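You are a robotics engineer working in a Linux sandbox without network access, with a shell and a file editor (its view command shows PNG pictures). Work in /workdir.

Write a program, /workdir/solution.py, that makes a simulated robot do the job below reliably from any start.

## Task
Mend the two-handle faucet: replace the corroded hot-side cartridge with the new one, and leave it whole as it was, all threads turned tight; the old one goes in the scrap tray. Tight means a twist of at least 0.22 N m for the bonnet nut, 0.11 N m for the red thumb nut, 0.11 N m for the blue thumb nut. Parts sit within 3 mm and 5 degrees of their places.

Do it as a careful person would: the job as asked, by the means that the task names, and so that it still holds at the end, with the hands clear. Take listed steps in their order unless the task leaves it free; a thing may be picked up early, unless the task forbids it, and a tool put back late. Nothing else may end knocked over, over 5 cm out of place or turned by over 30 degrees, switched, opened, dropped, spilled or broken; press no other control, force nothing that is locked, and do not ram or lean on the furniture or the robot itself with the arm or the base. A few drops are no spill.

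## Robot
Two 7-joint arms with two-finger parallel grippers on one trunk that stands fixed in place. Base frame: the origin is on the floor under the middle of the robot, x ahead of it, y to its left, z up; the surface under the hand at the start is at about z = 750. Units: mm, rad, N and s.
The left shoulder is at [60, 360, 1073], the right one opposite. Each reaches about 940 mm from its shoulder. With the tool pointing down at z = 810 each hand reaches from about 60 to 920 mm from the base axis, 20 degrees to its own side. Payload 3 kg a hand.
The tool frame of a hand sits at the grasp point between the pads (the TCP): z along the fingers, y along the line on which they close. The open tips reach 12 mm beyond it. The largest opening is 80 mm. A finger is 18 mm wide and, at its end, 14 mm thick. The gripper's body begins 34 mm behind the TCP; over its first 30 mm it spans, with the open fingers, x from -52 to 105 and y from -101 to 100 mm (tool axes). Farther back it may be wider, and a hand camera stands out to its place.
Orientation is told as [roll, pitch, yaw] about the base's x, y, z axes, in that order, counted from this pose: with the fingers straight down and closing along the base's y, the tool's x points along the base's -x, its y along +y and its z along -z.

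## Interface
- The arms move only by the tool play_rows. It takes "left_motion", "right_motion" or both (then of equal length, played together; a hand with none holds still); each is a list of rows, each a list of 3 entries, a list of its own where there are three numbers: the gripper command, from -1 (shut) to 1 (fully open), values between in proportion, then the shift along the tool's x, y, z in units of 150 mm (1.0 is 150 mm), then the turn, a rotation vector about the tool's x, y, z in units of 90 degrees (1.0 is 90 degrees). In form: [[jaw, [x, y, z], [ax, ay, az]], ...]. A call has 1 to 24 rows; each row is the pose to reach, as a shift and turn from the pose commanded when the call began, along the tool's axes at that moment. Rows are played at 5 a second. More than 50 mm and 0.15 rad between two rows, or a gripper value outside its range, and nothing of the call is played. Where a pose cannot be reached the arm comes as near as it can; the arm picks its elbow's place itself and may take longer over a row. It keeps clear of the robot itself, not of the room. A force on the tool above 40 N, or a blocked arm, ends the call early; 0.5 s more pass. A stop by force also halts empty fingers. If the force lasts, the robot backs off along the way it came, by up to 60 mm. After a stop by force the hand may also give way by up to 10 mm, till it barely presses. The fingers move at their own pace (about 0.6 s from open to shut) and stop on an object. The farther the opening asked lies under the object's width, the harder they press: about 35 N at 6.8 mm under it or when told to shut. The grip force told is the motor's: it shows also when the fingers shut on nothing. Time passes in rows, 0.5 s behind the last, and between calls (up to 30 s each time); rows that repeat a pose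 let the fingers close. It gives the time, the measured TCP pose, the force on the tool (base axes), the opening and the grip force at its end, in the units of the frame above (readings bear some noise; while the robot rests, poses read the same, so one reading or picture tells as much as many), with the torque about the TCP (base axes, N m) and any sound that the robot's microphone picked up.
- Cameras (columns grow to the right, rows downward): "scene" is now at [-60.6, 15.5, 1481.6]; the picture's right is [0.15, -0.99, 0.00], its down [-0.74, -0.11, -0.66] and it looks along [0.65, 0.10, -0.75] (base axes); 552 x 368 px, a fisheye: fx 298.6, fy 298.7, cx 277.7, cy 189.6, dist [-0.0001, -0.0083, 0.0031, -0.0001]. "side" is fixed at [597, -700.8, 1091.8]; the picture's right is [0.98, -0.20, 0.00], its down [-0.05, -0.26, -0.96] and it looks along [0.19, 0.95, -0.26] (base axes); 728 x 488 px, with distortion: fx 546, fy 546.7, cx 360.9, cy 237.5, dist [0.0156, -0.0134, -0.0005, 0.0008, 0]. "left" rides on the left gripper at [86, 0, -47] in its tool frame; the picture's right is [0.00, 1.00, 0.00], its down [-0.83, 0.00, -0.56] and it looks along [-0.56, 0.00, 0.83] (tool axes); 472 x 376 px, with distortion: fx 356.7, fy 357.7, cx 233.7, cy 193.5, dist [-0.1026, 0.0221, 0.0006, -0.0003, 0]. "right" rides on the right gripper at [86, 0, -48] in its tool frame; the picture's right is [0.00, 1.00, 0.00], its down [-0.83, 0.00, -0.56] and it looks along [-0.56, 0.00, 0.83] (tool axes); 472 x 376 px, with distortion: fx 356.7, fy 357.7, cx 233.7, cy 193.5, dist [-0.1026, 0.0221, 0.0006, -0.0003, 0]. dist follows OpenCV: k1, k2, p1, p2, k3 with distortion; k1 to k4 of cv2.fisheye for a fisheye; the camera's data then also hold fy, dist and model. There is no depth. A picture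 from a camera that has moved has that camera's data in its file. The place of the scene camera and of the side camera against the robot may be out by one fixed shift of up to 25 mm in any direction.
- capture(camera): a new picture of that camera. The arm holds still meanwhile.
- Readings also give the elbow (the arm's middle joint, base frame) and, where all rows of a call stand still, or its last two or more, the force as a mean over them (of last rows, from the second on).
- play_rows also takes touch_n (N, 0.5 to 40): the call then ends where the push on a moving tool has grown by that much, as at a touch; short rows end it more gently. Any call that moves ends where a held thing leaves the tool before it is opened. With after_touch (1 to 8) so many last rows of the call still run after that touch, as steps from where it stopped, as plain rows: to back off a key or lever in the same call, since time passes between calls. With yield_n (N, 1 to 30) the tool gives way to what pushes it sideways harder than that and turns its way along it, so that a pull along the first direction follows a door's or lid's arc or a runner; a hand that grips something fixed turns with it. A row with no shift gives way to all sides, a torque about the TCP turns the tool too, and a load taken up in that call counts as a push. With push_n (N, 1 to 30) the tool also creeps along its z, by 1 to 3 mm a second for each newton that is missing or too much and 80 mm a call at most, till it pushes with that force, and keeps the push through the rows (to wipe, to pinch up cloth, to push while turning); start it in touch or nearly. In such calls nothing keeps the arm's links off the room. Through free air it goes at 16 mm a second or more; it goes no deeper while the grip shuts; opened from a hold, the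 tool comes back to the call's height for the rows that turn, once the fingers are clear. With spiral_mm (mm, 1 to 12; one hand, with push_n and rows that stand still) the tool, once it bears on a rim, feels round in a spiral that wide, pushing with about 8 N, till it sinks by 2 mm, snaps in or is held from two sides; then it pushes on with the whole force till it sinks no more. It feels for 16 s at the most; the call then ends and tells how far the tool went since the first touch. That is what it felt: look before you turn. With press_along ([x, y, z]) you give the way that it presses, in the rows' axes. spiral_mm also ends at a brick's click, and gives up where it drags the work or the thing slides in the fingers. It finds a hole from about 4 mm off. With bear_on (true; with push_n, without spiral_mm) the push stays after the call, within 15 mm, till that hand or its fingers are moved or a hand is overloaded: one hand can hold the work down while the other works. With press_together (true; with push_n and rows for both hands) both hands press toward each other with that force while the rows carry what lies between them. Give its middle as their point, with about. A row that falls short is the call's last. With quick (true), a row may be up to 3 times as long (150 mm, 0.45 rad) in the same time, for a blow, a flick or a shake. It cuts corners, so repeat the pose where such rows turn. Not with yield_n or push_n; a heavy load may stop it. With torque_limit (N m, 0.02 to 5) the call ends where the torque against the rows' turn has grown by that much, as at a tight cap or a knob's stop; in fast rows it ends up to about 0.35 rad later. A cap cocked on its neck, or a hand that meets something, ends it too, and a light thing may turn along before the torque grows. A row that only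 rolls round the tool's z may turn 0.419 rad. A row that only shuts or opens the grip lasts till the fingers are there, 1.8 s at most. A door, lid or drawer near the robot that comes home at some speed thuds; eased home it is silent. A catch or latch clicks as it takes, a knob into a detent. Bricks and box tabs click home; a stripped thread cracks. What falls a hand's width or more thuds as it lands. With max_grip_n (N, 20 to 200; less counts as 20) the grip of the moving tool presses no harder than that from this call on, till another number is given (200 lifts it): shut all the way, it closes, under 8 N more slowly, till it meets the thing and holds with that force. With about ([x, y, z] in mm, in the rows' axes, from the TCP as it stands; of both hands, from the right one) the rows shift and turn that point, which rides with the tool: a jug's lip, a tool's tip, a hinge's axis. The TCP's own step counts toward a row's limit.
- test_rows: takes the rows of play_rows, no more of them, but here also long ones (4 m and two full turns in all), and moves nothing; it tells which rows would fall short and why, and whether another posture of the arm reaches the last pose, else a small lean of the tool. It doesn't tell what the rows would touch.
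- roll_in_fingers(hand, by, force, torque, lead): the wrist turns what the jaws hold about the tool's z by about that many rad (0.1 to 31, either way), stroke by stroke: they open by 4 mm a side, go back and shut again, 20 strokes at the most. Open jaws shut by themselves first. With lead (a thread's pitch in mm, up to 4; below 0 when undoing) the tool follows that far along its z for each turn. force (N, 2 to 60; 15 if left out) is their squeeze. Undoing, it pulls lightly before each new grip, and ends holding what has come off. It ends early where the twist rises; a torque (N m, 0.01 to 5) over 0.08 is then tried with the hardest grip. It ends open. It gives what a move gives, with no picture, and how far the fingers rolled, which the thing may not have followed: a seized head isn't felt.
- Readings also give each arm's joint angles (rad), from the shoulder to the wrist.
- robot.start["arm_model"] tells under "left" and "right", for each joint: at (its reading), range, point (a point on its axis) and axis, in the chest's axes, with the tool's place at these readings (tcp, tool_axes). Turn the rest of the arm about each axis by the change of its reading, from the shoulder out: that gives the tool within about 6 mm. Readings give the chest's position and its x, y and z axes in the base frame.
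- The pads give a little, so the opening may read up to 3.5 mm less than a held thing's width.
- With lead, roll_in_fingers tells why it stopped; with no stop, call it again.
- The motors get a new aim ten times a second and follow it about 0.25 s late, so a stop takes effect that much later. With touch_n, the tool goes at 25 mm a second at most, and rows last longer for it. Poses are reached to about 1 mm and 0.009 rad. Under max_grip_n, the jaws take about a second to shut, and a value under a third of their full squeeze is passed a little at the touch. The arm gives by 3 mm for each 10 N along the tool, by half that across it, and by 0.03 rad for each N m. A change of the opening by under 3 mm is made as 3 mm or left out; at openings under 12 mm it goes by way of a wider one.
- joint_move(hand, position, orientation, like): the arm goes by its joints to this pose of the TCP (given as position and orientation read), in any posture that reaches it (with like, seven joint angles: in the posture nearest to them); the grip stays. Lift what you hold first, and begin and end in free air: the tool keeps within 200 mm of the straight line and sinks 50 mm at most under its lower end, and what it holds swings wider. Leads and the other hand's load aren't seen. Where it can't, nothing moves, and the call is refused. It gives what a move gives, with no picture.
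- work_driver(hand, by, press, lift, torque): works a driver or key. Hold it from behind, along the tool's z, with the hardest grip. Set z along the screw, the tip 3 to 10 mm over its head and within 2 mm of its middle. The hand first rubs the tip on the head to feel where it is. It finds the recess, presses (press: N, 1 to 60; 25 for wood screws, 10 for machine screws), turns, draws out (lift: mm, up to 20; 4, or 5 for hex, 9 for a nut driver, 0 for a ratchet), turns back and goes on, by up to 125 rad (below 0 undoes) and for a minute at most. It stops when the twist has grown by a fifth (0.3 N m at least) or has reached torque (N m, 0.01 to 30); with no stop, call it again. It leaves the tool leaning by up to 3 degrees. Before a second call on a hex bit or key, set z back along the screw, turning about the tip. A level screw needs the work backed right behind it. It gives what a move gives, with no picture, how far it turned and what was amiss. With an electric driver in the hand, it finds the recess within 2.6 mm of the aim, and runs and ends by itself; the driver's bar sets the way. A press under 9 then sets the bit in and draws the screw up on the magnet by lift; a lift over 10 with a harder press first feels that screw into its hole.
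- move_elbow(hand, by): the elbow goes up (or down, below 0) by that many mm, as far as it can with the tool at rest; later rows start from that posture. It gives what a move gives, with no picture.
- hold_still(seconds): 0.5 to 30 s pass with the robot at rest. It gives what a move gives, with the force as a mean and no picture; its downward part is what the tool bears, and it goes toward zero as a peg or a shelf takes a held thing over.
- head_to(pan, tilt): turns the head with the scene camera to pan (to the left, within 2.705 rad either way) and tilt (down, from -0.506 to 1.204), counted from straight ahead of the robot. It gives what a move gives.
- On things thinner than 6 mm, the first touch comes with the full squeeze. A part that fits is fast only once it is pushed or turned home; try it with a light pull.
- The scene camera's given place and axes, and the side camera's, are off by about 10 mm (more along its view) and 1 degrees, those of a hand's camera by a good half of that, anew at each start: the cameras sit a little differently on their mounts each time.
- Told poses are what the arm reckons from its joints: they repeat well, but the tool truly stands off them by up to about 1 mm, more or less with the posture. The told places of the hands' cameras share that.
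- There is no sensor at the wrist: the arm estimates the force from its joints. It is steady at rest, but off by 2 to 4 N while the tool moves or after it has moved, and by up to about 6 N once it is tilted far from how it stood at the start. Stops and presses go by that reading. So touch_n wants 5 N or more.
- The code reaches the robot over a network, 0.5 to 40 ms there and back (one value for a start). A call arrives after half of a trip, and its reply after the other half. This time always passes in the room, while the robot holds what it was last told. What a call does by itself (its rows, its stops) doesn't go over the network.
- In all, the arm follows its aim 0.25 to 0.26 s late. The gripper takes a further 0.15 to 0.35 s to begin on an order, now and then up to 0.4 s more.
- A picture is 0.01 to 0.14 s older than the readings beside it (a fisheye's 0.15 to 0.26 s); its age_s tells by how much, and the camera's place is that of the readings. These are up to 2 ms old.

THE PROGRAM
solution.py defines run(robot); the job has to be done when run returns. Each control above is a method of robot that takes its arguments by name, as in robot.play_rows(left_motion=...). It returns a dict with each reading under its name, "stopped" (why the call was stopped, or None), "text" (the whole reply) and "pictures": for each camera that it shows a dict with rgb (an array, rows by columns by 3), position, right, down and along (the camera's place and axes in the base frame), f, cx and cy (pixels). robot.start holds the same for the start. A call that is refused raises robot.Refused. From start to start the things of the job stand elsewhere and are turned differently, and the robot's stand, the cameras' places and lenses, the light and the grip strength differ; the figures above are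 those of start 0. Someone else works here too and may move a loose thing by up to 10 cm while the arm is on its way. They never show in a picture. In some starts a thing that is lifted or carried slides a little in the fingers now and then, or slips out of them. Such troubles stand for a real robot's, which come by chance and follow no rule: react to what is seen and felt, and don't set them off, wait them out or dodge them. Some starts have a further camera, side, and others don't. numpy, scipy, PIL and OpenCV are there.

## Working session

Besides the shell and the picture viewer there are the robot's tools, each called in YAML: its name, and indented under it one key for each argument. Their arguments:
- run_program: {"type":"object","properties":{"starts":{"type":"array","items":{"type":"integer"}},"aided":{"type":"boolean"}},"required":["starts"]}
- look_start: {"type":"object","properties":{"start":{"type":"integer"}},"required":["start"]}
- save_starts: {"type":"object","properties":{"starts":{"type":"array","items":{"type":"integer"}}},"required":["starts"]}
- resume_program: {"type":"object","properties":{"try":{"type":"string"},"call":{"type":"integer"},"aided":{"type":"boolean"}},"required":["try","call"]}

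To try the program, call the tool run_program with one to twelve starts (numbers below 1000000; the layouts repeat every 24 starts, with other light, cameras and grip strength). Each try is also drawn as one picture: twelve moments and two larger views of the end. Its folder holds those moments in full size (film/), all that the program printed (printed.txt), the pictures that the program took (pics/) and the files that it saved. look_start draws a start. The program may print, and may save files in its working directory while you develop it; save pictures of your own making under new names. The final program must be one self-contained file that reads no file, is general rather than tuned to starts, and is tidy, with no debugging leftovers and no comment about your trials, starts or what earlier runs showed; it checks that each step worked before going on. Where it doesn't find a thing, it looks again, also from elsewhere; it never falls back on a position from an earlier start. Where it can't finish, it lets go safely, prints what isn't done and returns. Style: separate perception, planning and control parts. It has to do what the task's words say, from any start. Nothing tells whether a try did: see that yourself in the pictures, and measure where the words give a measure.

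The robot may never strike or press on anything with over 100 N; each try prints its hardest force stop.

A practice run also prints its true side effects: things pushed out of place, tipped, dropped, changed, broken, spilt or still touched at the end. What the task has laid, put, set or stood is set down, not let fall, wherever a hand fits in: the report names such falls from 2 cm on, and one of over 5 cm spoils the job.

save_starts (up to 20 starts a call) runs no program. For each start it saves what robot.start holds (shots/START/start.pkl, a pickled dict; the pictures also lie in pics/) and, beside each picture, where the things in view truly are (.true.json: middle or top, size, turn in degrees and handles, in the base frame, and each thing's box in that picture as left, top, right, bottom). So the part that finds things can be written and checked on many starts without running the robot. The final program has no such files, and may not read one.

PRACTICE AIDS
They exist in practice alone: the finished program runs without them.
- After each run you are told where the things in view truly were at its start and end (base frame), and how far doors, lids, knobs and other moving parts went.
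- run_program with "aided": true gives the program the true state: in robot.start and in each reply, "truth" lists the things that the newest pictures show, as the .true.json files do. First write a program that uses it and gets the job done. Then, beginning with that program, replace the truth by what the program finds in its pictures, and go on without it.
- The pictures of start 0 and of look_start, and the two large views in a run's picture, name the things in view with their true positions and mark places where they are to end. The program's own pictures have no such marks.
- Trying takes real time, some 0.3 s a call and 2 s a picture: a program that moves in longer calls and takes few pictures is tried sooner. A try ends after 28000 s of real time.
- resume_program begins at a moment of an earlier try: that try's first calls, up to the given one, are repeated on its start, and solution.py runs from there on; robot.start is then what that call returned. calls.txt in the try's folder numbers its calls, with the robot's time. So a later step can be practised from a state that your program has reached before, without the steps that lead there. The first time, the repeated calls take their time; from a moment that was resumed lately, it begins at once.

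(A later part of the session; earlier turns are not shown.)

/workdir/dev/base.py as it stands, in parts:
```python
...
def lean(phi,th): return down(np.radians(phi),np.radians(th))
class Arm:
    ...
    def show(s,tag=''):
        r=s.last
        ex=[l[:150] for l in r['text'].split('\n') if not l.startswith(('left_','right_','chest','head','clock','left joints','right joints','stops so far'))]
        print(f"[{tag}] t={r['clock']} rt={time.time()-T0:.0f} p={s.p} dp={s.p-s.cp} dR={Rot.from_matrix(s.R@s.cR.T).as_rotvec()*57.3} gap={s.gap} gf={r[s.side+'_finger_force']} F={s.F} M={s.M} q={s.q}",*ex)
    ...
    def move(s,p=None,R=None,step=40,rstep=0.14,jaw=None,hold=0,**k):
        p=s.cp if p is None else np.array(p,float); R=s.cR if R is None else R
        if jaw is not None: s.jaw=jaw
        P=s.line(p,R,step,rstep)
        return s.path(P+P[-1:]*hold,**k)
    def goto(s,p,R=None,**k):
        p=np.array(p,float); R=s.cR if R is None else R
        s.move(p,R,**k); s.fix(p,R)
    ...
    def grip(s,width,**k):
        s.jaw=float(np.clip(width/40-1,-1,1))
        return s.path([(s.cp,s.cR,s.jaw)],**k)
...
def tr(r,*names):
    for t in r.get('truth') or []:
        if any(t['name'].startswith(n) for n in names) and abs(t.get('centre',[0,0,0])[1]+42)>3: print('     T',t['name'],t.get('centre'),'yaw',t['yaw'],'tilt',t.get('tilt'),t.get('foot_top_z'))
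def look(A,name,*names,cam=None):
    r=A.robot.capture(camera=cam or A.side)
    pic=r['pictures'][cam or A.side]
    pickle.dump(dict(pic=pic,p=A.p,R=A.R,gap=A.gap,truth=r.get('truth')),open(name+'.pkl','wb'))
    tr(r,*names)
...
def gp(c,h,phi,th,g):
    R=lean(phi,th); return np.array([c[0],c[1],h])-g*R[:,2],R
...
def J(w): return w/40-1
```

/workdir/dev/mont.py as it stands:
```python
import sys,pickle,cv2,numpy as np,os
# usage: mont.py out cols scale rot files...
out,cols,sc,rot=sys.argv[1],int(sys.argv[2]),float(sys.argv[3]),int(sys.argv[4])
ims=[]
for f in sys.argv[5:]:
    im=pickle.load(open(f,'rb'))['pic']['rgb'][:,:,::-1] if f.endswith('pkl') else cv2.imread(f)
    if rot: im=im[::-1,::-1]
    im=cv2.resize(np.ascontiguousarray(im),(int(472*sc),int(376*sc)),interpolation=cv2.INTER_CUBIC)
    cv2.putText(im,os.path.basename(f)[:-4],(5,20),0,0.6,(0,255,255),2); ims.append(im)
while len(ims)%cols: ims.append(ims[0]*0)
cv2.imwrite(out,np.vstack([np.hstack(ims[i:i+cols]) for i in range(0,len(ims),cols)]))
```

```bash
cd /workdir; cat > dev/pr.sh <<'E'
sed -e 's/ q=\[[^]]*\]//' -e 's/  */ /g' -e 's/two-handle faucet/F/' $1/printed.txt | awk '/^ T /{sub(/^ T /," | "); sub(/\[[0-9.]*, [0-9.]*\]$/,""); printf "%s",$0; next}{printf "\n%s",$0}'; echo
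E
sh dev/pr.sh runs/007_start1;  sh dev/pr.sh runs/007_start3
```

```text
[grip] t=5.6 rt=7 p=[772.7 162.1 880.4] dp=[-0.4 0.2 0.5] dR=[ 0.11 -0.17 0.23] gap=21.2 gf=36.0 F=[-0.7 -0.5 -1.3] M=[-0.05 0.05 0.05]
[lift] t=6.3 rt=11 p=[772.7 162.1 880.4] dp=[-0.4 0.2 -0.5] dR=[ 0.11 -0.17 0.23] gap=21.2 gf=36.1 F=[-2.2 -0.4 -0.8] M=[ 0.02 -0.12 0.02] | F [730.0, 60.0, 816.0] yaw -90.0 tilt 0 
[lift] t=7.0 rt=13 p=[772.7 162.1 880.4] dp=[-0.4 0.2 -1.5] dR=[ 0.11 -0.17 0.23] gap=21.2 gf=35.6 F=[-0.1 -1. -3.6] M=[-0.03 -0.03 0.05] | F [730.0, 60.0, 816.0] yaw -90.0 tilt 0 
[lift] t=7.7 rt=15 p=[772.7 162.1 880.4] dp=[-0.4 0.2 -2.5] dR=[ 0.11 -0.17 0.23] gap=21.2 gf=36.2 F=[ 0.8 -1. -7.2] M=[-0.11 -0.04 0.05] | F [730.0, 60.0, 816.0] yaw -90.0 tilt 0 
[lift] t=8.4 rt=17 p=[772.7 162.1 880.4] dp=[-0.4 0.2 -3.5] dR=[ 0.11 -0.17 0.23] gap=21.2 gf=36.3 F=[-1.3 -0.5 -8.5] M=[-0.06 -0.09 0. ] | F [730.0, 60.0, 816.0] yaw -90.0 tilt 0 
[lift] t=9.1 rt=19 p=[772.7 162.1 880.4] dp=[-0.4 0.2 -4.5] dR=[-0. -0.17 0.23] gap=21.2 gf=36.4 F=[ -0.9 -0.5 -11.1] M=[-0.05 0.04 0.02] | F [730.0, 60.0, 816.0] yaw -90.0 tilt 0 
[lift] t=9.8 rt=22 p=[772.6 162.2 880.4] dp=[-0.5 0.3 -5.5] dR=[-0. -0.06 0.23] gap=21.2 gf=36.0 F=[ -1.6 -0.6 -14. ] M=[-0.03 -0.02 0.05] | F [730.0, 60.0, 816.0] yaw -90.0 tilt 0 
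[lift] t=10.5 rt=24 p=[773.1 161.7 881.7] dp=[ 0. -0.2 -5.2] dR=[ 0.23 -0.06 0.11] gap=21.2 gf=35.8 F=[ -2.5 -0.1 -15.2] M=[-0.06 -0.07 -0.05] | F [730.0, 60.0, 816.0] yaw -90.0 tilt 0 
[grip] t=14.9 rt=39 p=[773.2 162.1 880.2] dp=[0.2 0.1 0.2] dR=[-0. -0.06 0.11] gap=21.2 gf=35.7 F=[0.4 1.8 0.3] M=[-0.36 -0.01 0.18]
[push x] t=15.6 rt=41 p=[773.2 162.1 880.2] dp=[-0.8 0.1 0.2] dR=[-0. -0.06 0.11] gap=21.2 gf=35.7 F=[-4.4 2.6 1.6] M=[-0.4 0.02 0.15] | F [731.0, 60.0, 816.0] yaw -90.0 tilt 0  | red thumb nut [774.0, 162.0, 874.0] yaw -90.0 tilt 0 
[push x] t=16.4 rt=44 p=[773.2 162.1 880.2] dp=[-1.8 0.1 0.2] dR=[-0. 0.06 0.11] gap=21.2 gf=36.0 F=[-8.3 3.8 2.1] M=[-0.36 -0.03 0.12] | F [731.0, 60.0, 816.0] yaw -90.0 tilt 0  | red thumb nut [774.0, 162.0, 874.0] yaw -90.0 tilt 0 
[push x] t=17.1 rt=47 p=[773.9 162.2 880.6] dp=[-2.1 0.2 0.6] dR=[-0.12 0.17 0.11] gap=21.2 gf=36.0 F=[-9.1 1.9 2.2] M=[-0.2 0.09 -0.03] | F [731.0, 60.0, 816.0] yaw -90.0 tilt 0  | red thumb nut [774.0, 162.0, 875.0] yaw -90.0 tilt 0 
[push x] t=17.8 rt=50 p=[774.6 162.1 880.6] dp=[-2.4 0.1 0.6] dR=[-0.23 0.29 0.11] gap=21.2 gf=36.1 F=[-9.6 1.8 0.5] M=[-0.36 -0.06 0. ] | F [731.0, 61.0, 816.0] yaw -90.0 tilt 0  | red thumb nut [775.0, 162.0, 875.0] yaw -90.0 tilt 0 
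[push x] t=18.5 rt=53 p=[775.5 162.3 880.7] dp=[-2.5 0.3 0.7] dR=[-0.23 0.29 0.11] gap=21.2 gf=35.9 F=[-11.4 2.6 3.1] M=[-0.33 0.1 0. ] | F [732.0, 61.0, 817.0] yaw -90.0 tilt 1  | red thumb nut [776.0, 162.0, 875.0] yaw -90.0 tilt 1 
[push y] t=20.7 rt=61 p=[774. 162.1 880.3] dp=[ 1. -0.9 0.3] dR=[-0.12 -0.17 0.11] gap=21.2 gf=35.9 F=[ 5.5 -2.5 -0.9] M=[-0.08 0.31 0.09] | F [731.0, 61.0, 816.0] yaw -90.0 tilt 0  | red thumb nut [774.0, 162.0, 874.0] yaw -90.0 tilt 0 
[push y] t=21.4 rt=64 p=[774. 162.2 880.3] dp=[ 1. -1.8 0.3] dR=[-0.12 -0.17 0.11] gap=21.2 gf=36.3 F=[ 5.8 -2.4 -1. ] M=[-0.2 0.24 0.07] | F [731.0, 61.0, 816.0] yaw -90.0 tilt 0  | red thumb nut [774.0, 162.0, 874.0] yaw -90.0 tilt 0 
[push y] t=22.1 rt=66 p=[774. 162.2 880.3] dp=[ 1. -2.8 0.3] dR=[-0.12 -0.17 0.11] gap=21.2 gf=36.0 F=[ 4. -3.4 -1. ] M=[-0.06 0.32 0.11] | F [731.0, 61.0, 816.0] yaw -90.0 tilt 0  | red thumb nut [774.0, 162.0, 874.0] yaw -90.0 tilt 0 
[push y] t=22.8 rt=70 p=[774. 162.2 880.3] dp=[ 1. -3.8 0.3] dR=[-0.12 -0.17 0.11] gap=21.2 gf=35.7 F=[ 8. -6.6 -1. ] M=[-0.06 0.27 0.08] | F [731.0, 61.0, 816.0] yaw -90.0 tilt 0  | red thumb nut [774.0, 162.0, 874.0] yaw -90.0 tilt 0 
[push y] t=23.5 rt=72 p=[774. 162.2 880.3] dp=[ 1. -4.8 0.3] dR=[-0.12 -0.17 -0. ] gap=21.2 gf=36.1 F=[ 6.9 -7.5 -0.9] M=[-0.17 0.23 0.13] | F [731.0, 61.0, 816.0] yaw -90.0 tilt 0  | red thumb nut [774.0, 162.0, 874.0] yaw -90.0 tilt 0 
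 

[grip] t=6.9 rt=11 p=[772.5 162. 880. ] dp=[-0.2 -0.6 -0.8] dR=[ 0.11 0.17 -0.12] gap=21.7 gf=17.3 F=[2. 0.2 0.2] M=[-0.2 0.47 0.09]
[tight2] t=7.7 rt=14 p=[772.5 162. 880. ] dp=[-0.5 0. 0. ] dR=[ 0.11 -0.12 -0.01] gap=21.3 gf=17.8 F=[ 2.8 -0.3 0.2] M=[-0.02 0.33 0.26] | F [730.0, 60.0, 816.0] yaw -90.0 tilt 0  | red thumb nut [773.0, 162.0, 874.0] yaw -90.0 tilt 0 
[tight4] t=8.4 rt=16 p=[772.4 162.1 880.2] dp=[-0.6 0.1 0.2] dR=[ 0.11 -0.12 0.05] gap=21.3 gf=16.9 F=[0.9 0.3 0.5] M=[-0.03 0.11 0.27] | F [730.0, 60.0, 816.0] yaw -90.0 tilt 0  | red thumb nut [773.0, 162.0, 874.0] yaw -90.0 tilt 0 
[tight6] t=9.6 rt=21 p=[772.5 162.1 880.3] dp=[-0.5 0.1 0.3] dR=[ 0.1 -0.13 -0.02] gap=21.3 gf=21.1 F=[-0.7 3.3 1. ] M=[-0.27 0.17 0.13] | F [730.0, 60.0, 816.0] yaw -90.0 tilt 0  | red thumb nut [773.0, 162.0, 874.0] yaw -90.0 tilt 0 
[tight8] t=10.4 rt=23 p=[772.7 162. 880.3] dp=[-0.3 0. 0.3] dR=[ 0.15 -0.14 0.09] gap=21.3 gf=21.0 F=[-0.7 3.8 -0.2] M=[-0.12 0.23 0.04] | F [730.0, 60.0, 816.0] yaw -90.0 tilt 0  | red thumb nut [773.0, 162.0, 874.0] yaw -90.0 tilt 0 
[tight10] t=11.8 rt=30 p=[772.9 162. 880.3] dp=[-0.1 0. 0.3] dR=[ 0.09 -0.13 -0.03] gap=21.0 gf=20.2 F=[-0.7 1.3 2.5] M=[0.05 0.2 0.22] | F [730.0, 60.0, 816.0] yaw -90.0 tilt 0  | red thumb nut [773.0, 162.0, 874.0] yaw -90.0 tilt 0 
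[tight12] t=12.6 rt=33 p=[773. 162. 880.3] dp=[0. 0. 0.3] dR=[ 0.09 -0.14 -0.09] gap=21.0 gf=20.2 F=[-0.7 1.6 3.2] M=[-0.34 0.06 0.12] | F [730.0, 60.0, 816.0] yaw -90.0 tilt 0  | red thumb nut [773.0, 162.0, 874.0] yaw -91.0 tilt 0 
[tight14] t=13.3 rt=38 p=[773. 162. 880.3] dp=[0. 0. 0.3] dR=[ 0.06 -0.25 0.31] gap=21.0 gf=19.7 F=[0.4 2.3 3. ] M=[-0.09 0.12 0.13] | F [730.0, 60.0, 816.0] yaw -90.0 tilt 0  | red thumb nut [773.0, 162.0, 874.0] yaw -91.0 tilt 0 
[tight16] t=14.0 rt=41 p=[773. 162. 880.3] dp=[0. 0. 0.3] dR=[ 0.05 -0.25 0.19] gap=21.0 gf=19.7 F=[1.6 2.3 2. ] M=[-0.25 0.31 0.19] | F [730.0, 60.0, 816.0] yaw -90.0 tilt 0  | red thumb nut [773.0, 162.0, 874.0] yaw -91.0 tilt 0 
[tight18] t=14.8 rt=44 p=[773. 162. 880.3] dp=[0. 0. 0.3] dR=[-0.07 -0.22 0.3 ] gap=21.0 gf=19.8 F=[0.7 1.9 3.1] M=[-0.25 0.29 0.16] | F [730.0, 60.0, 816.0] yaw -90.0 tilt 0  | red thumb nut [773.0, 162.0, 874.0] yaw -93.0 tilt 0 
[tight20] t=15.5 rt=47 p=[773. 162. 880.3] dp=[0. 0. 0.3] dR=[ 0.03 -0.25 0.18] gap=21.0 gf=19.7 F=[1. 1.4 2.6] M=[-0.38 0.41 0.27] | F [730.0, 60.0, 816.0] yaw -90.0 tilt 0  | red thumb nut [773.0, 162.0, 874.0] yaw -94.0 tilt 0 
[tight30] t=16.3 rt=50 p=[773. 162. 880.4] dp=[0. 0. 0.4] dR=[-0.01 0.21 0.03] gap=20.6 gf=19.4 F=[2.3 2.1 3.3] M=[-0.27 0.18 0.27] | F [730.0, 60.0, 816.0] yaw -90.0 tilt 0  | red thumb nut [773.0, 162.0, 874.0] yaw -97.0 tilt 0 
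[tight40] t=17.0 rt=52 p=[773. 161.8 880.5] dp=[ 0. -0.2 0.5] dR=[0.07 0.09 0.01] gap=21.0 gf=20.7 F=[2.4 0.1 2.8] M=[-0.01 0.4 0.24] | F [730.0, 60.0, 816.0] yaw -90.0 tilt 0  | red thumb nut [773.0, 162.0, 874.0] yaw -97.0 tilt 0 
[tight50] t=17.7 rt=55 p=[773.1 161.7 880.3] dp=[ 0.1 -0.3 0.3] dR=[0.09 0.07 0.1 ] gap=21.3 gf=21.2 F=[0.6 1.1 1.9] M=[-0.25 0.17 0.31] | F [730.0, 60.0, 816.0] yaw -90.0 tilt 0  | red thumb nut [773.0, 162.0, 874.0] yaw -99.0 tilt 0 
[tight60] t=18.5 rt=58 p=[773.1 161.5 880.3] dp=[ 0.1 -0.5 0.3] dR=[0.1 0.06 0.13] gap=21.3 gf=21.7 F=[1.9 1. 0.3] M=[-0.47 0.17 0.25] | F [730.0, 60.0, 816.0] yaw -90.0 tilt 0  | red thumb nut [773.0, 162.0, 874.0] yaw -99.0 tilt 0 
[tight70] t=19.2 rt=61 p=[773.1 161.3 880.4] dp=[ 0.1 -0.7 0.4] dR=[0.11 0.04 0.33] gap=21.0 gf=19.6 F=[0.8 1.5 1.5] M=[-0.29 0.22 0.21] | F [730.0, 60.0, 816.0] yaw -90.0 tilt 0  | red thumb nut [773.0, 162.0, 874.0] yaw -99.0 tilt 0 
[tight80] t=19.9 rt=64 p=[773.4 160.7 880.6] dp=[ 0.4 -1.3 0.6] dR=[ 0.13 -0.09 0.13] gap=20.6 gf=19.0 F=[-1.8 1. 4.1] M=[-0.2 0.07 0.09] | F [730.0, 60.0, 816.0] yaw -90.0 tilt 0  | red thumb nut [773.0, 162.0, 874.0] yaw -100.0 tilt 0 
[tight90] t=20.7 rt=67 p=[772.9 162. 880.4] dp=[-0.1 0. 0.4] dR=[ 0.11 -0.11 0.39] gap=21.3 gf=20.8 F=[ 0.8 -1.3 1. ] M=[0.04 0.04 0.31] | F [730.0, 60.0, 816.0] yaw -90.0 tilt 0  | red thumb nut [773.0, 162.0, 874.0] yaw -100.0 tilt 0 
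[tight100] t=22.6 rt=75 p=[772.9 162.2 880.4] dp=[-0.1 0.2 0.4] dR=[ 0.11 -0.02 0.59] gap=21.0 gf=35.3 F=[-0.9 0.5 3.8] M=[-0.15 0.21 0.42] | F [730.0, 60.0, 816.0] yaw -90.0 tilt 0  | red thumb nut [773.0, 162.0, 874.0] yaw -107.0 tilt 0 
[tight110] t=23.4 rt=78 p=[772.9 161.1 880.3] dp=[-0.1 -0.9 0.3] dR=[0.25 0.03 0.22] gap=21.3 gf=35.9 F=[2.3 1. 1.1] M=[-0.15 0.36 0.24] | F [730.0, 60.0, 816.0] yaw -90.0 tilt 0  | red thumb nut [773.0, 162.0, 874.0] yaw -107.0 tilt 0 
[tight120] t=24.1 rt=83 p=[773. 161.6 880.3] dp=[ 0. -0.4 0.3] dR=[-0.16 -0.04 0.14] gap=20.6 gf=34.5 F=[2.3 0.1 3.5] M=[-0.03 0.39 0.12] | F [730.0, 60.0, 816.0] yaw -90.0 tilt 0  | red thumb nut [773.0, 162.0, 874.0] yaw -107.0 tilt 0 
[tight130] t=24.9 rt=86 p=[772.7 162.3 880.6] dp=[-0.3 0.3 0.6] dR=[-0.09 0.07 0.28] gap=20.6 gf=33.3 F=[1. 0.3 4.1] M=[-0.01 0.21 0.28] | F [730.0, 60.0, 816.0] yaw -90.0 tilt 0  | red thumb nut [773.0, 162.0, 874.0] yaw -107.0 tilt 0 
[tight140] t=25.6 rt=89 p=[772.9 162.4 880.6] dp=[-0.1 0.4 0.6] dR=[0. 0. 0.6] gap=20.6 gf=34.5 F=[-2.3 1.9 4. ] M=[-0.16 0.13 0.25] | F [730.0, 60.0, 816.0] yaw -90.0 tilt 0  | red thumb nut [773.0, 162.0, 874.0] yaw -108.0 tilt 0 
[tight150] t=26.3 rt=92 p=[773. 162.5 880.4] dp=[0. 0.5 0.4] dR=[0. 0. 0.46] gap=21.3 gf=36.2 F=[ 1.2 -2.1 1.9] M=[0.1 0.15 0.19] | F [730.0, 60.0, 816.0] yaw -90.0 tilt 0  | red thumb nut [773.0, 162.0, 874.0] yaw -108.0 tilt 0 
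[tight160] t=27.1 rt=96 p=[772.4 162.2 880.3] dp=[-0.6 0.2 0.3] dR=[ 0.04 -0.11 -0.03] gap=21.0 gf=35.3 F=[2. 0.2 1.9] M=[0.11 0.28 0.13] | F [730.0, 60.0, 816.0] yaw -90.0 tilt 0  | red thumb nut [773.0, 162.0, 874.0] yaw -108.0 tilt 0 
[tight170] t=27.8 rt=99 p=[772.3 162.2 880.5] dp=[-0.7 0.2 0.5] dR=[ 0.02 -0.11 0.06] gap=20.6 gf=34.2 F=[ 0.8 -0.2 1.1] M=[0.02 0.11 0.3 ] | F [730.0, 60.0, 816.0] yaw -90.0 tilt 0  | red thumb nut [773.0, 162.0, 874.0] yaw -108.0 tilt 0 
[tight180] t=28.5 rt=102 p=[772.2 162.3 880.6] dp=[-0.8 0.3 0.6] dR=[ 0.12 -0.17 0.32] gap=20.6 gf=33.8 F=[-0.3 2. 1.9] M=[-0.29 0.26 0.33] | F [730.0, 60.0, 816.0] yaw -90.0 tilt 0  | red thumb nut [773.0, 162.0, 874.0] yaw -108.0 tilt 0 
 
```

```bash
cd /workdir; sh dev/pr.sh runs/007_start0 | sed -e 's/ | F \[730.0, 6[01].0, 816.0\] yaw -90.0 tilt 0//' -e 's/ dR=\[[^]]*\]//' -e 's/ rt=[0-9]*//' | cut -c1-230 | awk 'NR<52 || !/^\[grip/' ; R=runs/007_start0;  python3 dev/mont.py pics/a.png 3 1.3 1 $R/c0.pkl $R/c1.pkl $R/c2.pkl $R/put_trim.pkl $R/n0.pkl $R/n1.pkl $R/n2.pkl $R/n3_0.pkl $R/n4.pkl
```

```text
[at] t=7.7 p=[773.5 161.9 879. ] dp=[ 0. 0.7 -0.5] gap=34.5 gf=0.1 F=[ 0.1 -0.2 0.6] M=[ 0.09 0.03 -0.02] | red thumb nut [773.0, 162.0, 874.0] yaw -90.0 tilt 0 
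[grip] t=9.4 p=[773.5 161.1 879.2] dp=[ 0. -0.1 -0.3] gap=21.2 gf=17.0 F=[ 0.1 -1. 1.1] M=[-0.03 0.03 0.01]
[loosen3] t=10.1 p=[773.5 161.1 879.2] dp=[ 0.5 -0.9 -0.8] gap=21.2 gf=16.8 F=[ 2.9 -1.6 1.6] M=[-0.25 0.07 -0.08] | red thumb nut [773.0, 162.0, 874.0] yaw -88.0 tilt 0 
[loosen6] t=10.8 p=[773.5 161.1 879.2] dp=[ 0.5 -0.9 -0.8] gap=21.2 gf=17.3 F=[ 0.5 -2.4 1.9] M=[-0.17 -0.15 -0.02] | red thumb nut [773.0, 162.0, 874.0] yaw -85.0 tilt 0 
[loosen9] t=11.5 p=[773.5 161.1 879.2] dp=[ 0.5 -0.9 -0.8] gap=21.2 gf=17.1 F=[ 2. -3.8 2.2] M=[ 0.24 -0.07 -0.06] | red thumb nut [773.0, 162.0, 874.0] yaw -82.0 tilt 0 
[loosen15] t=12.2 p=[773.4 161.1 879.2] dp=[ 0.4 -0.9 -0.8] gap=21.2 gf=17.3 F=[ 2.2 -3.7 -0.5] M=[ 0.02 -0.13 -0.08] | red thumb nut [773.0, 162.0, 874.0] yaw -76.0 tilt 0 
[loosen25] t=12.9 p=[773.4 161.2 879.3] dp=[ 0.4 -0.8 -0.7] gap=21.2 gf=17.3 F=[ 1.9 -0.6 0.1] M=[-0.03 0.17 0.02] | red thumb nut [773.0, 162.0, 874.0] yaw -65.0 tilt 0 
[turned] t=15.6 p=[772.8 161. 879.8] dp=[-0.2 -1. -0.95] gap=21.2 gf=17.4 F=[ 2. -4.1 -0.3] M=[-0.05 0.03 -0.03]  | red thumb nut [773.0, 162.0, 875.0] yaw 180.0 tilt 0 
[pull] t=16.3 p=[772.7 161.1 879.8] dp=[-0.3 -0.9 -3.45] gap=21.2 gf=16.7 F=[ 1.2 -4.3 -3. ] M=[-0.08 -0.11 -0.05]  | red thumb nut [773.0, 162.0, 875.0] yaw -180.0 tilt 0 
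[grip] t=23.4 p=[772.7 161.3 880.6] dp=[-0.3 -0.7 -0.15] gap=21.2 gf=17.6 F=[ 1.5 -2.8 1.7] M=[ 0.02 -0.15 -0.04]
[turned] t=26.3 p=[772.8 161.2 881.4] dp=[-0.2 -0.8 -0.1] gap=21.2 gf=21.2 F=[ 1.3 -4. 0.4] M=[ 0.1 0.06 -0.06]  | red thumb nut [773.0, 162.0, 876.0] yaw 92.0 tilt 0 
[pull] t=27.0 p=[772.8 161.3 881.4] dp=[-0.2 -0.7 -2.6] gap=21.2 gf=21.1 F=[ 3.8 -4.8 -4.3] M=[ 0.05 -0.03 -0.09]  | red thumb nut [773.0, 162.0, 876.0] yaw 92.0 tilt 0 
[grip] t=33.8 p=[772.8 161.5 881.7] dp=[-0.2 -0.5 0.2] gap=21.2 gf=20.5 F=[-0.3 -1.8 0.1] M=[-0.01 -0.1 -0.04]
[turned] t=36.7 p=[772.9 161.5 882.2] dp=[-0.1 -0.5 -0.05] gap=21.2 gf=20.8 F=[ 0.6 -4.1 0.9] M=[0.02 0.03 0.02]  | red thumb nut [773.0, 162.0, 877.0] yaw 2.0 tilt 0 
[pull] t=37.4 p=[772.8 161.5 882.2] dp=[-0.2 -0.5 -2.55] gap=21.2 gf=20.3 F=[ 3. -5. -5.] M=[ 0.02 -0.1 0.01]  | red thumb nut [773.0, 162.0, 877.0] yaw 2.0 tilt 0 
[grip] t=44.7 p=[772.8 161.5 882.6] dp=[-0.2 -0.5 0.35] gap=21.2 gf=20.5 F=[ 1.5 -2.6 -0.4] M=[-0.1 -0.11 -0.04]
[turned] t=47.6 p=[772.7 161.3 883.4] dp=[-0.3 -0.7 0.4] gap=20.9 gf=20.3 F=[ 0.8 -4.5 1.3] M=[ 0.1 -0.09 -0.02]  | red thumb nut [773.0, 162.0, 877.0] yaw -87.0 tilt 0 
[pull] t=48.3 p=[772.7 161.3 883.4] dp=[-0.3 -0.7 -2.1] gap=20.9 gf=20.3 F=[ 2.1 -5.2 -2.1] M=[ 0.11 -0.12 -0.05]  | red thumb nut [773.0, 162.0, 877.0] yaw -87.0 tilt 0 
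[grip] t=54.5 p=[772.9 161.6 883.6] dp=[-0.1 -0.4 0.6] gap=21.2 gf=17.3 F=[ 1.8 -2.1 0.6] M=[-0.02 0.07 -0.1 ]
[turned] t=57.4 p=[772.8 162. 883.9] dp=[-0.2 0. 0.15] gap=20.9 gf=21.2 F=[ 0.7 -4.2 0.9] M=[ 0.23 -0.01 -0.12]  | red thumb nut [773.0, 162.0, 878.0] yaw -177.0 tilt 0 
[pull] t=58.1 p=[772.9 162.4 886.5] dp=[-0.1 0.4 0.25] gap=20.9 gf=20.3 F=[-1.1 -1.2 0.9] M=[ 0.17 -0.12 -0.06]  | red thumb nut [773.0, 163.0, 880.0] yaw -177.0 tilt 0 
[up] t=59.2 p=[772.9 161.8 915.6] dp=[-0.1 -0.2 0.6] gap=20.9 gf=20.6 F=[0.1 1. 0. ] M=[-0.18 0.08 -0.08]
[put] t=65.8 p=[620.3 300.3 764.8] dp=[0. 0. 0.] gap=20.9 gf=20.2 F=[0.4 0.7 0.8] M=[-0.07 -0.05 0.02] stopped in row 1 (left hand): the force on the tool changed by as much as was asked; the commanded pose now lies on the row's l
[handle] t=75.5 p=[772.3 161.5 860. ] dp=[-0.6 0.4 0.4] gap=43.8 gf=17.9 F=[1.2 0.4 0.8] M=[-0.07 0.13 -0.06]
[put] t=85.0 p=[619.9 369.5 771.1] dp=[0. 0. 0.] gap=43.8 gf=17.3 F=[-0.5 0.5 2.5] M=[ 0. -0.09 0.07] stopped in row 1 (left hand): the force on the tool changed by as much as was asked; the commanded pose now lies on the row's li
[cover] t=95.7 p=[773.2 164.3 827.5] dp=[ 1.5 0.29 -0.09] gap=69.9 gf=0.0 F=[-5.5 0. 3.1] M=[ 0.16 -0.34 0.36] | trim cover [773.0, 162.0, 818.0] yaw -90.0 tilt 0 
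[cover] t=97.6 p=[773.1 164.3 827.4] dp=[ 1.4 0.29 -0.19] gap=48.7 gf=17.7 F=[-5.3 0.4 2.6] M=[ 0.04 -0.31 0.34]
[up] t=99.9 p=[772.3 164.4 912.4] dp=[ 0.6 0.39 -0.19] gap=48.7 gf=17.8 F=[-3.3 0. 0.2] M=[ 0.11 -0.19 0.05] | trim cover [772.0, 162.0, 904.0] yaw -90.0 tilt 0 
[put] t=106.0 p=[640.3 241.9 775.1] dp=[0. 0. 0.] gap=48.7 gf=17.8 F=[-2.5 0.9 1. ] M=[-0.03 -0.18 0.21] stopped in row 1 (left hand): the force on the tool changed by as much as was asked; the commanded pose now lies on the row's
[nut] t=114.1 p=[773.9 164. 821.8] dp=[-0.27 -0.28 0.11] gap=45.5 gf=0.0 F=[-3.5 -0.2 2.2] M=[ 0.16 -0.26 0.26] | bonnet nut [773.0, 162.0, 817.0] yaw -90.0 tilt 0 
[grip] t=115.7 p=[773.3 164.1 821.8] dp=[-0.87 -0.18 0.11] gap=35.4 gf=20.9 F=[-3.4 -1.4 -0.3] M=[ 0.14 -0.34 0.3 ]
[loosen3] t=116.4 p=[773.2 164.1 821.8] dp=[ 0.11 -0.47 -0.26] gap=35.4 gf=21.1 F=[-1.8 -0.8 0.1] M=[-0.12 -0.29 0.17] | bonnet nut [773.0, 162.0, 817.0] yaw -87.0 tilt 0 
[loosen6] t=117.1 p=[773. 164.1 821.8] dp=[ 0.04 -0.47 -0.26] gap=35.4 gf=20.8 F=[-1.5 -2.4 1.5] M=[ 0.15 -0.22 0.18] | bonnet nut [773.0, 162.0, 817.0] yaw -84.0 tilt 0 
[loosen9] t=117.9 p=[772.9 164.1 821.8] dp=[ 0.08 -0.46 -0.26] gap=35.4 gf=20.4 F=[ 1.9 -2.3 1.8] M=[ 0.31 -0.22 0.21] | bonnet nut [773.0, 162.0, 817.0] yaw -81.0 tilt 0 
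[loosen15] t=118.6 p=[772.4 164.1 821.9] dp=[-0.15 -0.43 -0.16] gap=35.4 gf=20.9 F=[-0.6 -1.3 1.3] M=[ 0.1 -0.24 0.2 ] | bonnet nut [773.0, 162.0, 817.0] yaw -75.0 tilt 0 
[turned0] t=120.3 p=[770.7 163. 822. ] dp=[-0.19 -0.47 -0.31] gap=35.4 gf=20.6 F=[2.1 0.9 4.4] M=[ 0.2 0.24 -0.33]  | bonnet nut [773.0, 162.0, 818.0] yaw -30.0 tilt 0 
[grip] t=125.1 p=[773. 164.9 822.6] dp=[-0.22 0.34 0.29] gap=35.4 gf=20.8 F=[-2.5 1.3 1. ] M=[-0.05 -0.35 0.16]
[turned1] t=127.2 p=[770. 163.2 822.9] dp=[-0.89 -0.27 0.34] gap=35.4 gf=20.9 F=[ 0.1 -1.4 1.6] M=[ 0.24 0.05 -0.26]  | bonnet nut [773.0, 162.0, 818.0] yaw 31.0 tilt 0 
[grip] t=131.7 p=[772.8 164.9 822.5] dp=[-0.42 0.34 -0.06] gap=35.4 gf=20.5 F=[-3.3 2.1 2.1] M=[-0.01 -0.29 0.17]
[turned2] t=133.8 p=[769.6 163.6 822.9] dp=[-1.29 0.13 0.09] gap=35.4 gf=20.2 F=[-2.6 1.2 1.9] M=[ 0.05 0.2 -0.21]  | bonnet nut [772.0, 162.0, 818.0] yaw 91.0 tilt 0 
[grip] t=138.7 p=[772.9 165. 822.8] dp=[-0.32 0.44 -0.01] gap=35.4 gf=17.1 F=[-4.6 -0.4 -2.5] M=[-0.04 -0.31 0.43]
[turned3] t=140.8 p=[769.5 163.7 822.9] dp=[-1.39 0.23 -0.16] gap=35.4 gf=17.5 F=[-4.2 1.2 3.3] M=[ 0.26 0.17 -0.18]  | bonnet nut [772.0, 162.0, 818.0] yaw 152.0 tilt 0 
[grip] t=145.9 p=[772.7 165. 823.1] dp=[-0.52 0.44 0.04] gap=35.4 gf=17.4 F=[-2. 0.1 0.2] M=[ 0.09 -0.08 0.15]
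[turned4] t=148.0 p=[769.6 163.3 823.2] dp=[-1.29 -0.17 -0.11] gap=35.1 gf=20.7 F=[-3.1 2.5 3.2] M=[ 0.11 0.11 -0.38]  | bonnet nut [772.0, 162.0, 819.0] yaw -148.0 tilt 0 
[grip] t=152.9 p=[772.7 164.6 823. ] dp=[-0.52 0.04 -0.31] gap=35.1 gf=20.2 F=[-1.8 -1.4 -0.3] M=[-0.02 -0.1 0.25]
[turned5] t=155.0 p=[770. 163.3 823.2] dp=[-0.89 -0.17 -0.36] gap=35.1 gf=20.2 F=[-3.2 -0.8 2.6] M=[ 0.16 0.06 -0.34]  | bonnet nut [772.0, 162.0, 819.0] yaw -86.0 tilt 0 
[grip] t=160.9 p=[772.6 164.9 823.4] dp=[-0.62 0.34 -0.16] gap=35.1 gf=17.9 F=[-2.8 -1.3 1.5] M=[ 0.23 -0.15 0.19]
[turned6] t=163.1 p=[769.8 163.5 823.7] dp=[-1.09 0.03 -0.11] gap=35.1 gf=17.1 F=[-4.5 1.6 2.7] M=[ 0.19 0.07 -0.41]  | bonnet nut [772.0, 162.0, 819.0] yaw -24.0 tilt 0 
[pull] t=164.3 p=[769.8 163.5 823.7] dp=[-1.09 0.03 -2.61] gap=35.1 gf=20.9 F=[-2.1 0.8 -2.3] M=[ 0.16 0.1 -0.45]
[grip] t=170.3 p=[772.8 164.7 824.2] dp=[-0.42 0.14 0.39] gap=34.8 gf=20.9 F=[-2.5 -1.5 2.2] M=[ 0.24 -0.19 0.23]
[turned7] t=172.4 p=[769.9 163.3 824.5] dp=[-0.99 -0.17 0.44] gap=34.8 gf=20.2 F=[-3.1 -0.7 3.9] M=[ 0.29 0.15 -0.31]  | bonnet nut [772.0, 162.0, 819.0] yaw 36.0 tilt 0 
[pull] t=173.1 p=[769.9 163.2 824.5] dp=[-0.99 -0.27 -2.06] gap=34.8 gf=21.2 F=[-3.6 0.4 0.5] M=[ 0.33 0.09 -0.34]
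[turned8] t=181.3 p=[769.2 163.6 824.4] dp=[-1.69 0.13 0.09] gap=34.8 gf=20.6 F=[-2.4 0.3 2.2] M=[0.3 0.08 0.02]  | bonnet nut [772.0, 162.0, 820.0] yaw 98.0 tilt 0 
[pull] t=182.0 p=[769.2 163.6 824.4] dp=[-1.69 0.13 -2.41] gap=34.8 gf=20.9 F=[-2.2 0.5 -2. ] M=[ 0.25 0.11 -0.08]
[turned9] t=189.3 p=[769.5 163.4 824.8] dp=[-1.39 -0.07 0.24] gap=34.8 gf=17.7 F=[-3.4 0.3 1.2] M=[ 0.09 -0.07 -0.18]  | bonnet nut [772.0, 162.0, 820.0] yaw 158.0 tilt 0 
[pull] t=190.0 p=[769.5 163.4 824.8] dp=[-1.39 -0.07 -2.26] gap=34.8 gf=17.8 F=[-2.6 -0.3 -2.6] M=[ 0.11 -0.08 -0.2 ]
[turned10] t=197.3 p=[769.2 163.7 825.1] dp=[-1.69 0.23 0.29] gap=34.5 gf=17.7 F=[-4.7 0.8 1.8] M=[ 0.24 0. -0.22]  | bonnet nut [772.0, 162.0, 820.0] yaw -141.0 tilt 0 
[pull] t=198.0 p=[769.2 163.7 825.1] dp=[-1.69 0.23 -2.21] gap=34.5 gf=17.5 F=[-3. -0.1 -2.5] M=[ 0.29 -0.02 -0.23]
[turned11] t=205.7 p=[769.5 163.4 825.4] dp=[-1.39 -0.07 0.34] gap=34.5 gf=17.8 F=[-4.8 -1.8 4. ] M=[ 0.42 0.07 -0.19]  | bonnet nut [772.0, 162.0, 820.0] yaw -81.0 tilt 0 
[pull] t=206.4 p=[769.5 163.4 825.4] dp=[-1.39 -0.07 -2.16] gap=34.5 gf=17.7 F=[-3.3 -2.1 -0.1] M=[ 0.39 0.03 -0.2 ]
[turned12] t=214.2 p=[769.3 163.8 825.3] dp=[-1.59 0.33 -0.01] gap=34.5 gf=17.1 F=[-4.3 0.8 2.6] M=[ 0.21 0.05 -0.08]  | bonnet nut [772.0, 162.0, 821.0] yaw -20.0 tilt 0 
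[pull] t=214.8 p=[769.3 163.8 825.3] dp=[-1.59 0.33 -2.51] gap=34.5 gf=17.7 F=[-4. -0.3 -3.8] M=[ 0.23 -0.01 -0.06]
[turned13] t=222.5 p=[769.4 163.9 826.3] dp=[-1.49 0.43 0.74] gap=34.5 gf=17.0 F=[-2. 2. 3.8] M=[ 0.15 0.22 -0.22]  | bonnet nut [772.0, 162.0, 821.0] yaw 40.0 tilt 0 
[pull] t=223.2 p=[769.4 163.9 826.3] dp=[-1.49 0.43 -1.76] gap=34.5 gf=17.3 F=[-1.6 1.6 -0.5] M=[ 0.13 0.18 -0.24]
[turned14] t=230.9 p=[769.2 163.8 825.9] dp=[-1.69 0.33 0.09] gap=34.5 gf=17.4 F=[-4.4 0.4 1. ] M=[ 0.18 -0.01 -0.12]  | bonnet nut [772.0, 162.0, 821.0] yaw 100.0 tilt 0 
[pull] t=231.6 p=[769.2 163.8 825.9] dp=[-1.69 0.33 -2.41] gap=34.5 gf=17.3 F=[-3.3 -0.7 -3.6] M=[ 0.17 -0.03 -0.13]
[turned15] t=238.8 p=[769.3 163.6 826.5] dp=[-1.59 0.13 0.44] gap=34.5 gf=17.4 F=[-1.7 0.1 3.6] M=[ 0.36 0.18 -0.11]  | bonnet nut [772.0, 162.0, 821.0] yaw 160.0 tilt 0 
[pull] t=239.5 p=[769.3 163.6 826.5] dp=[-1.59 0.13 -2.06] gap=34.5 gf=17.4 F=[-2. -0.7 -0.1] M=[ 0.37 0.09 -0.13]
[turned16] t=247.7 p=[769.6 163.5 826.8] dp=[-1.29 0.03 0.49] gap=34.5 gf=17.4 F=[-1.8 -1.2 1.4] M=[ 0.25 0.12 -0.16]  | bonnet nut [772.0, 162.0, 822.0] yaw -140.0 tilt 0 
[pull] t=248.4 p=[769.6 163.5 826.8] dp=[-1.29 0.03 -2.01] gap=34.5 gf=17.2 F=[-2.3 -0.5 -2. ] M=[ 0.22 0.09 -0.18]
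[turned17] t=256.7 p=[769.9 163.8 827.2] dp=[-0.99 0.33 0.64] gap=34.5 gf=21.2 F=[-1.6 -0.5 3.5] M=[ 0.13 0.34 -0.18]  | bonnet nut [773.0, 162.0, 822.0] yaw -80.0 tilt 0 
[pull] t=257.4 p=[770.1 163.9 828.8] dp=[-0.79 0.43 -0.26] gap=34.5 gf=20.6 F=[-3.3 -0.5 1.6] M=[ 0.07 0.18 -0.21]
[turned18] t=265.4 p=[769.9 163.8 827.1] dp=[-0.99 0.33 0.29] gap=34.5 gf=17.8 F=[-4.2 -0.5 1.5] M=[ 0.21 -0.1 -0.13]  | bonnet nut [773.0, 162.0, 822.0] yaw -19.0 tilt 0 
[pull] t=266.1 p=[769.8 163.6 829. ] dp=[-1.09 0.13 -0.31] gap=34.5 gf=17.2 F=[-3.9 -1.5 2.5] M=[ 0.33 0.01 -0.13]
[turned19] t=273.6 p=[770.1 163.8 827.6] dp=[-0.79 0.33 0.54] gap=34.5 gf=17.3 F=[ 1.1 -2.5 2. ] M=[ 0.04 0.1 -0.14]  | bonnet nut [773.0, 163.0, 822.0] yaw 40.0 tilt 0 
[pull] t=274.3 p=[770.4 164. 829.6] dp=[-0.49 0.53 0.04] gap=34.5 gf=17.9 F=[-1.1 -1.6 0.9] M=[ 0.21 -0.1 -0.09]
[up] t=278.1 p=[771.4 164.7 909.8] dp=[-1.15 0.17 0.24] gap=34.5 gf=17.4 F=[-4.1 0.9 0.3] M=[ 0.02 -0.4 0.04] | bonnet nut [772.0, 162.0, 905.0] yaw -5.0 tilt 0  | corroded hot-side cartridge [773.0, 162.0, 838.0] yaw -90.0 tilt 0
 
```

View /workdir/pics/a.png

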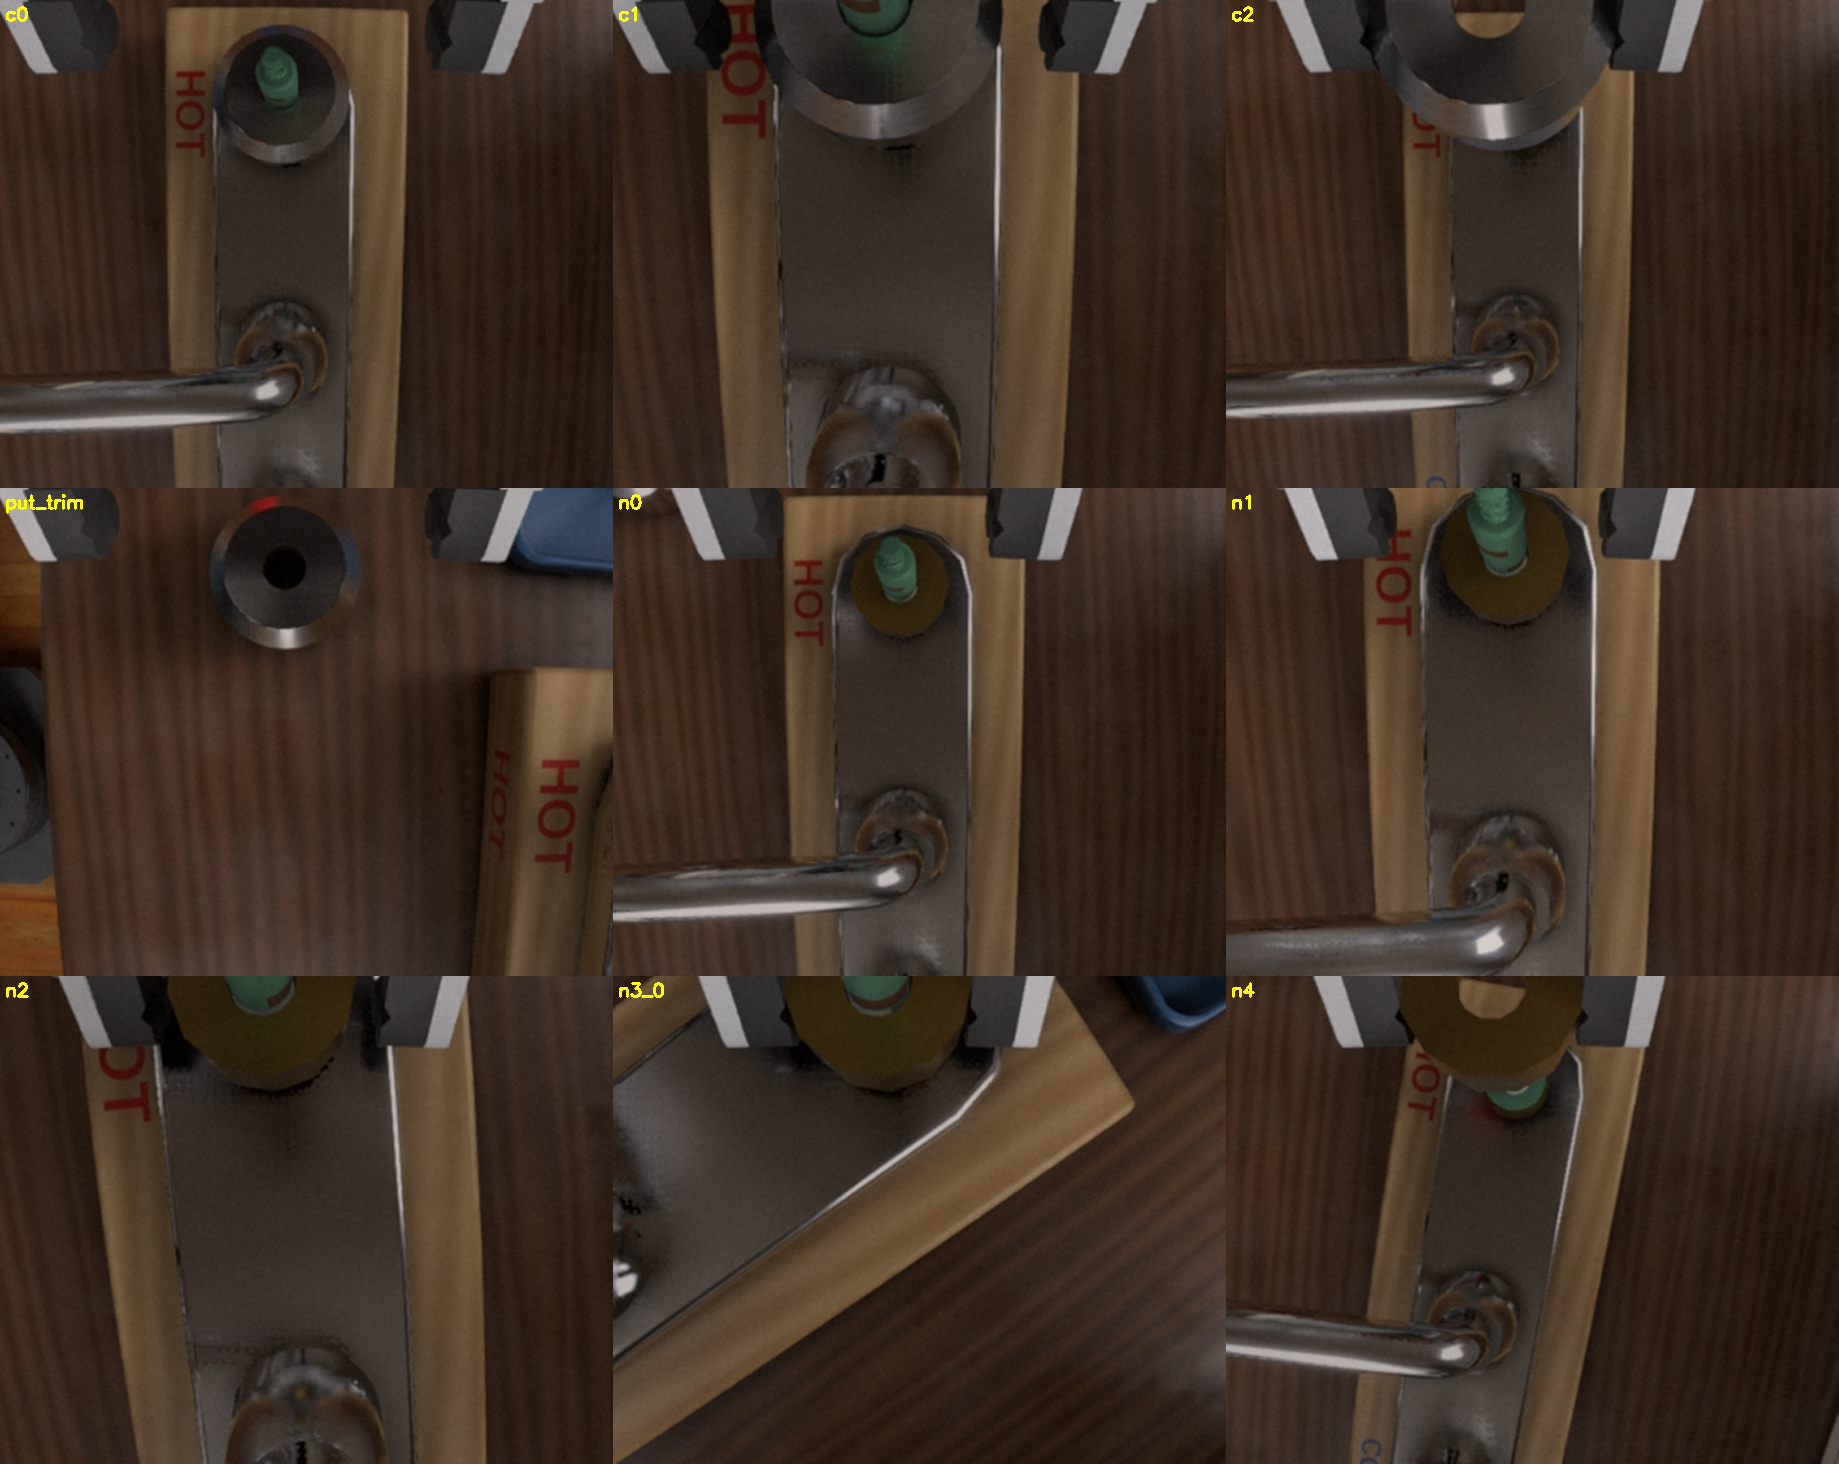

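```bash
cd /workdir; cat > dev/e6.py <<'E'
def put(L,xy,h,phi,th,g,w,name):
    p,R=gp(xy,h+8,phi,th,g)
    L.move([p[0],p[1],L.cp[2]],R); L.goto(p,R,step=30)
    L.move(L.cp-[0,0,14],touch_n=5); L.show('put'); L.grip(w); L.move(L.cp+[0,0,60],step=30); look(L,'put_'+name,name)
def run(robot):
    L=Arm(robot,'left'); Rr=Arm(robot,'right'); c=np.array([772.7,162.])
    L.move(*gp((640,440),905,90,40,4)); put(L,(640,440),760,90,40,4,50,'bonnet')
    L.move([640,440,930],lean(90,0),jaw=J(30)); L.move([*c,930],lean(0,0),rstep=.14)
    L.goto([*c,895]); look(L,'d0','corr')
    L.goto([*c,895],lean(-90,0),rstep=.4); look(L,'d1','corr')
    L.goto([*c,850],step=15); L.grip(0,max_grip_n=35); L.show('grip'); look(L,'d2','corr')
    for i in range(5):
        L.move(L.cp+[0,0,1.5]); L.show('pull'); tr(L.last,'corr','two')
    L.move(L.cp+[0,0,30],step=5); L.show('up'); look(L,'d3','corr','two')
    L.move([*c,960]); L.move([600,-80,960]); put(L,(600,-80),798,-90,0,0,40,'corr')
    L.move([600,-80,960]); L.move([*c,960]); L.goto([*c,870]); look(L,'d4','corr'); L.goto([*c,840]); look(L,'d5','corr')
    L.move([*c,880]); L.goto([773,296,880]); look(L,'d6','new'); L.goto([773,296,802],step=20); L.grip(0); L.show('grip new'); look(L,'d7','new')
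    for i in range(3):
        L.move(L.cp+[0,0,1.5]); L.show('pull'); tr(L.last,'new','spare')
    L.move([773,296,890],step=15); L.goto([*c,890]); L.goto([*c,872]); look(L,'d8','new')
    L.move([*c,846],touch_n=6); L.show('insert'); tr(L.last,'new','two')
    for i in range(4):
        L.move(L.cp-[0,0,1.5]); L.show('push'); tr(L.last,'new','two')
    L.move(L.p); L.grip(30); L.move([*c,900]); look(L,'d9','new')
    Rr.move([600,-80,900],lean(0,0),jaw=J(30)); look(Rr,'e0','corr'); Rr.goto([600,-80,798],step=20); Rr.grip(0,max_grip_n=35); Rr.show('grip')
    Rr.move([600,-80,850]); Rr.move([600,-190,850]); put(Rr,(730,-190),802,0,0,0,30,'corr'); Rr.move([530,-250,1000])
    L.move([640,440,900],lean(90,0),rstep=.14,jaw=J(50)); L.goto(*gp((640,440),840,90,40,4)); look(L,'f0','bonnet')
    L.goto(*gp((640,440),761,90,40,4),step=20); L.grip(0,max_grip_n=20); L.show('grip nut'); look(L,'f1','bonnet')
    L.move(L.cp+[0,0,140]); L.goto(*gp(c,895,90,40,4)); look(L,'f2','bonnet','new')
E
cat dev/base.py dev/e6.py > solution.py
```

```text
(no output)
```

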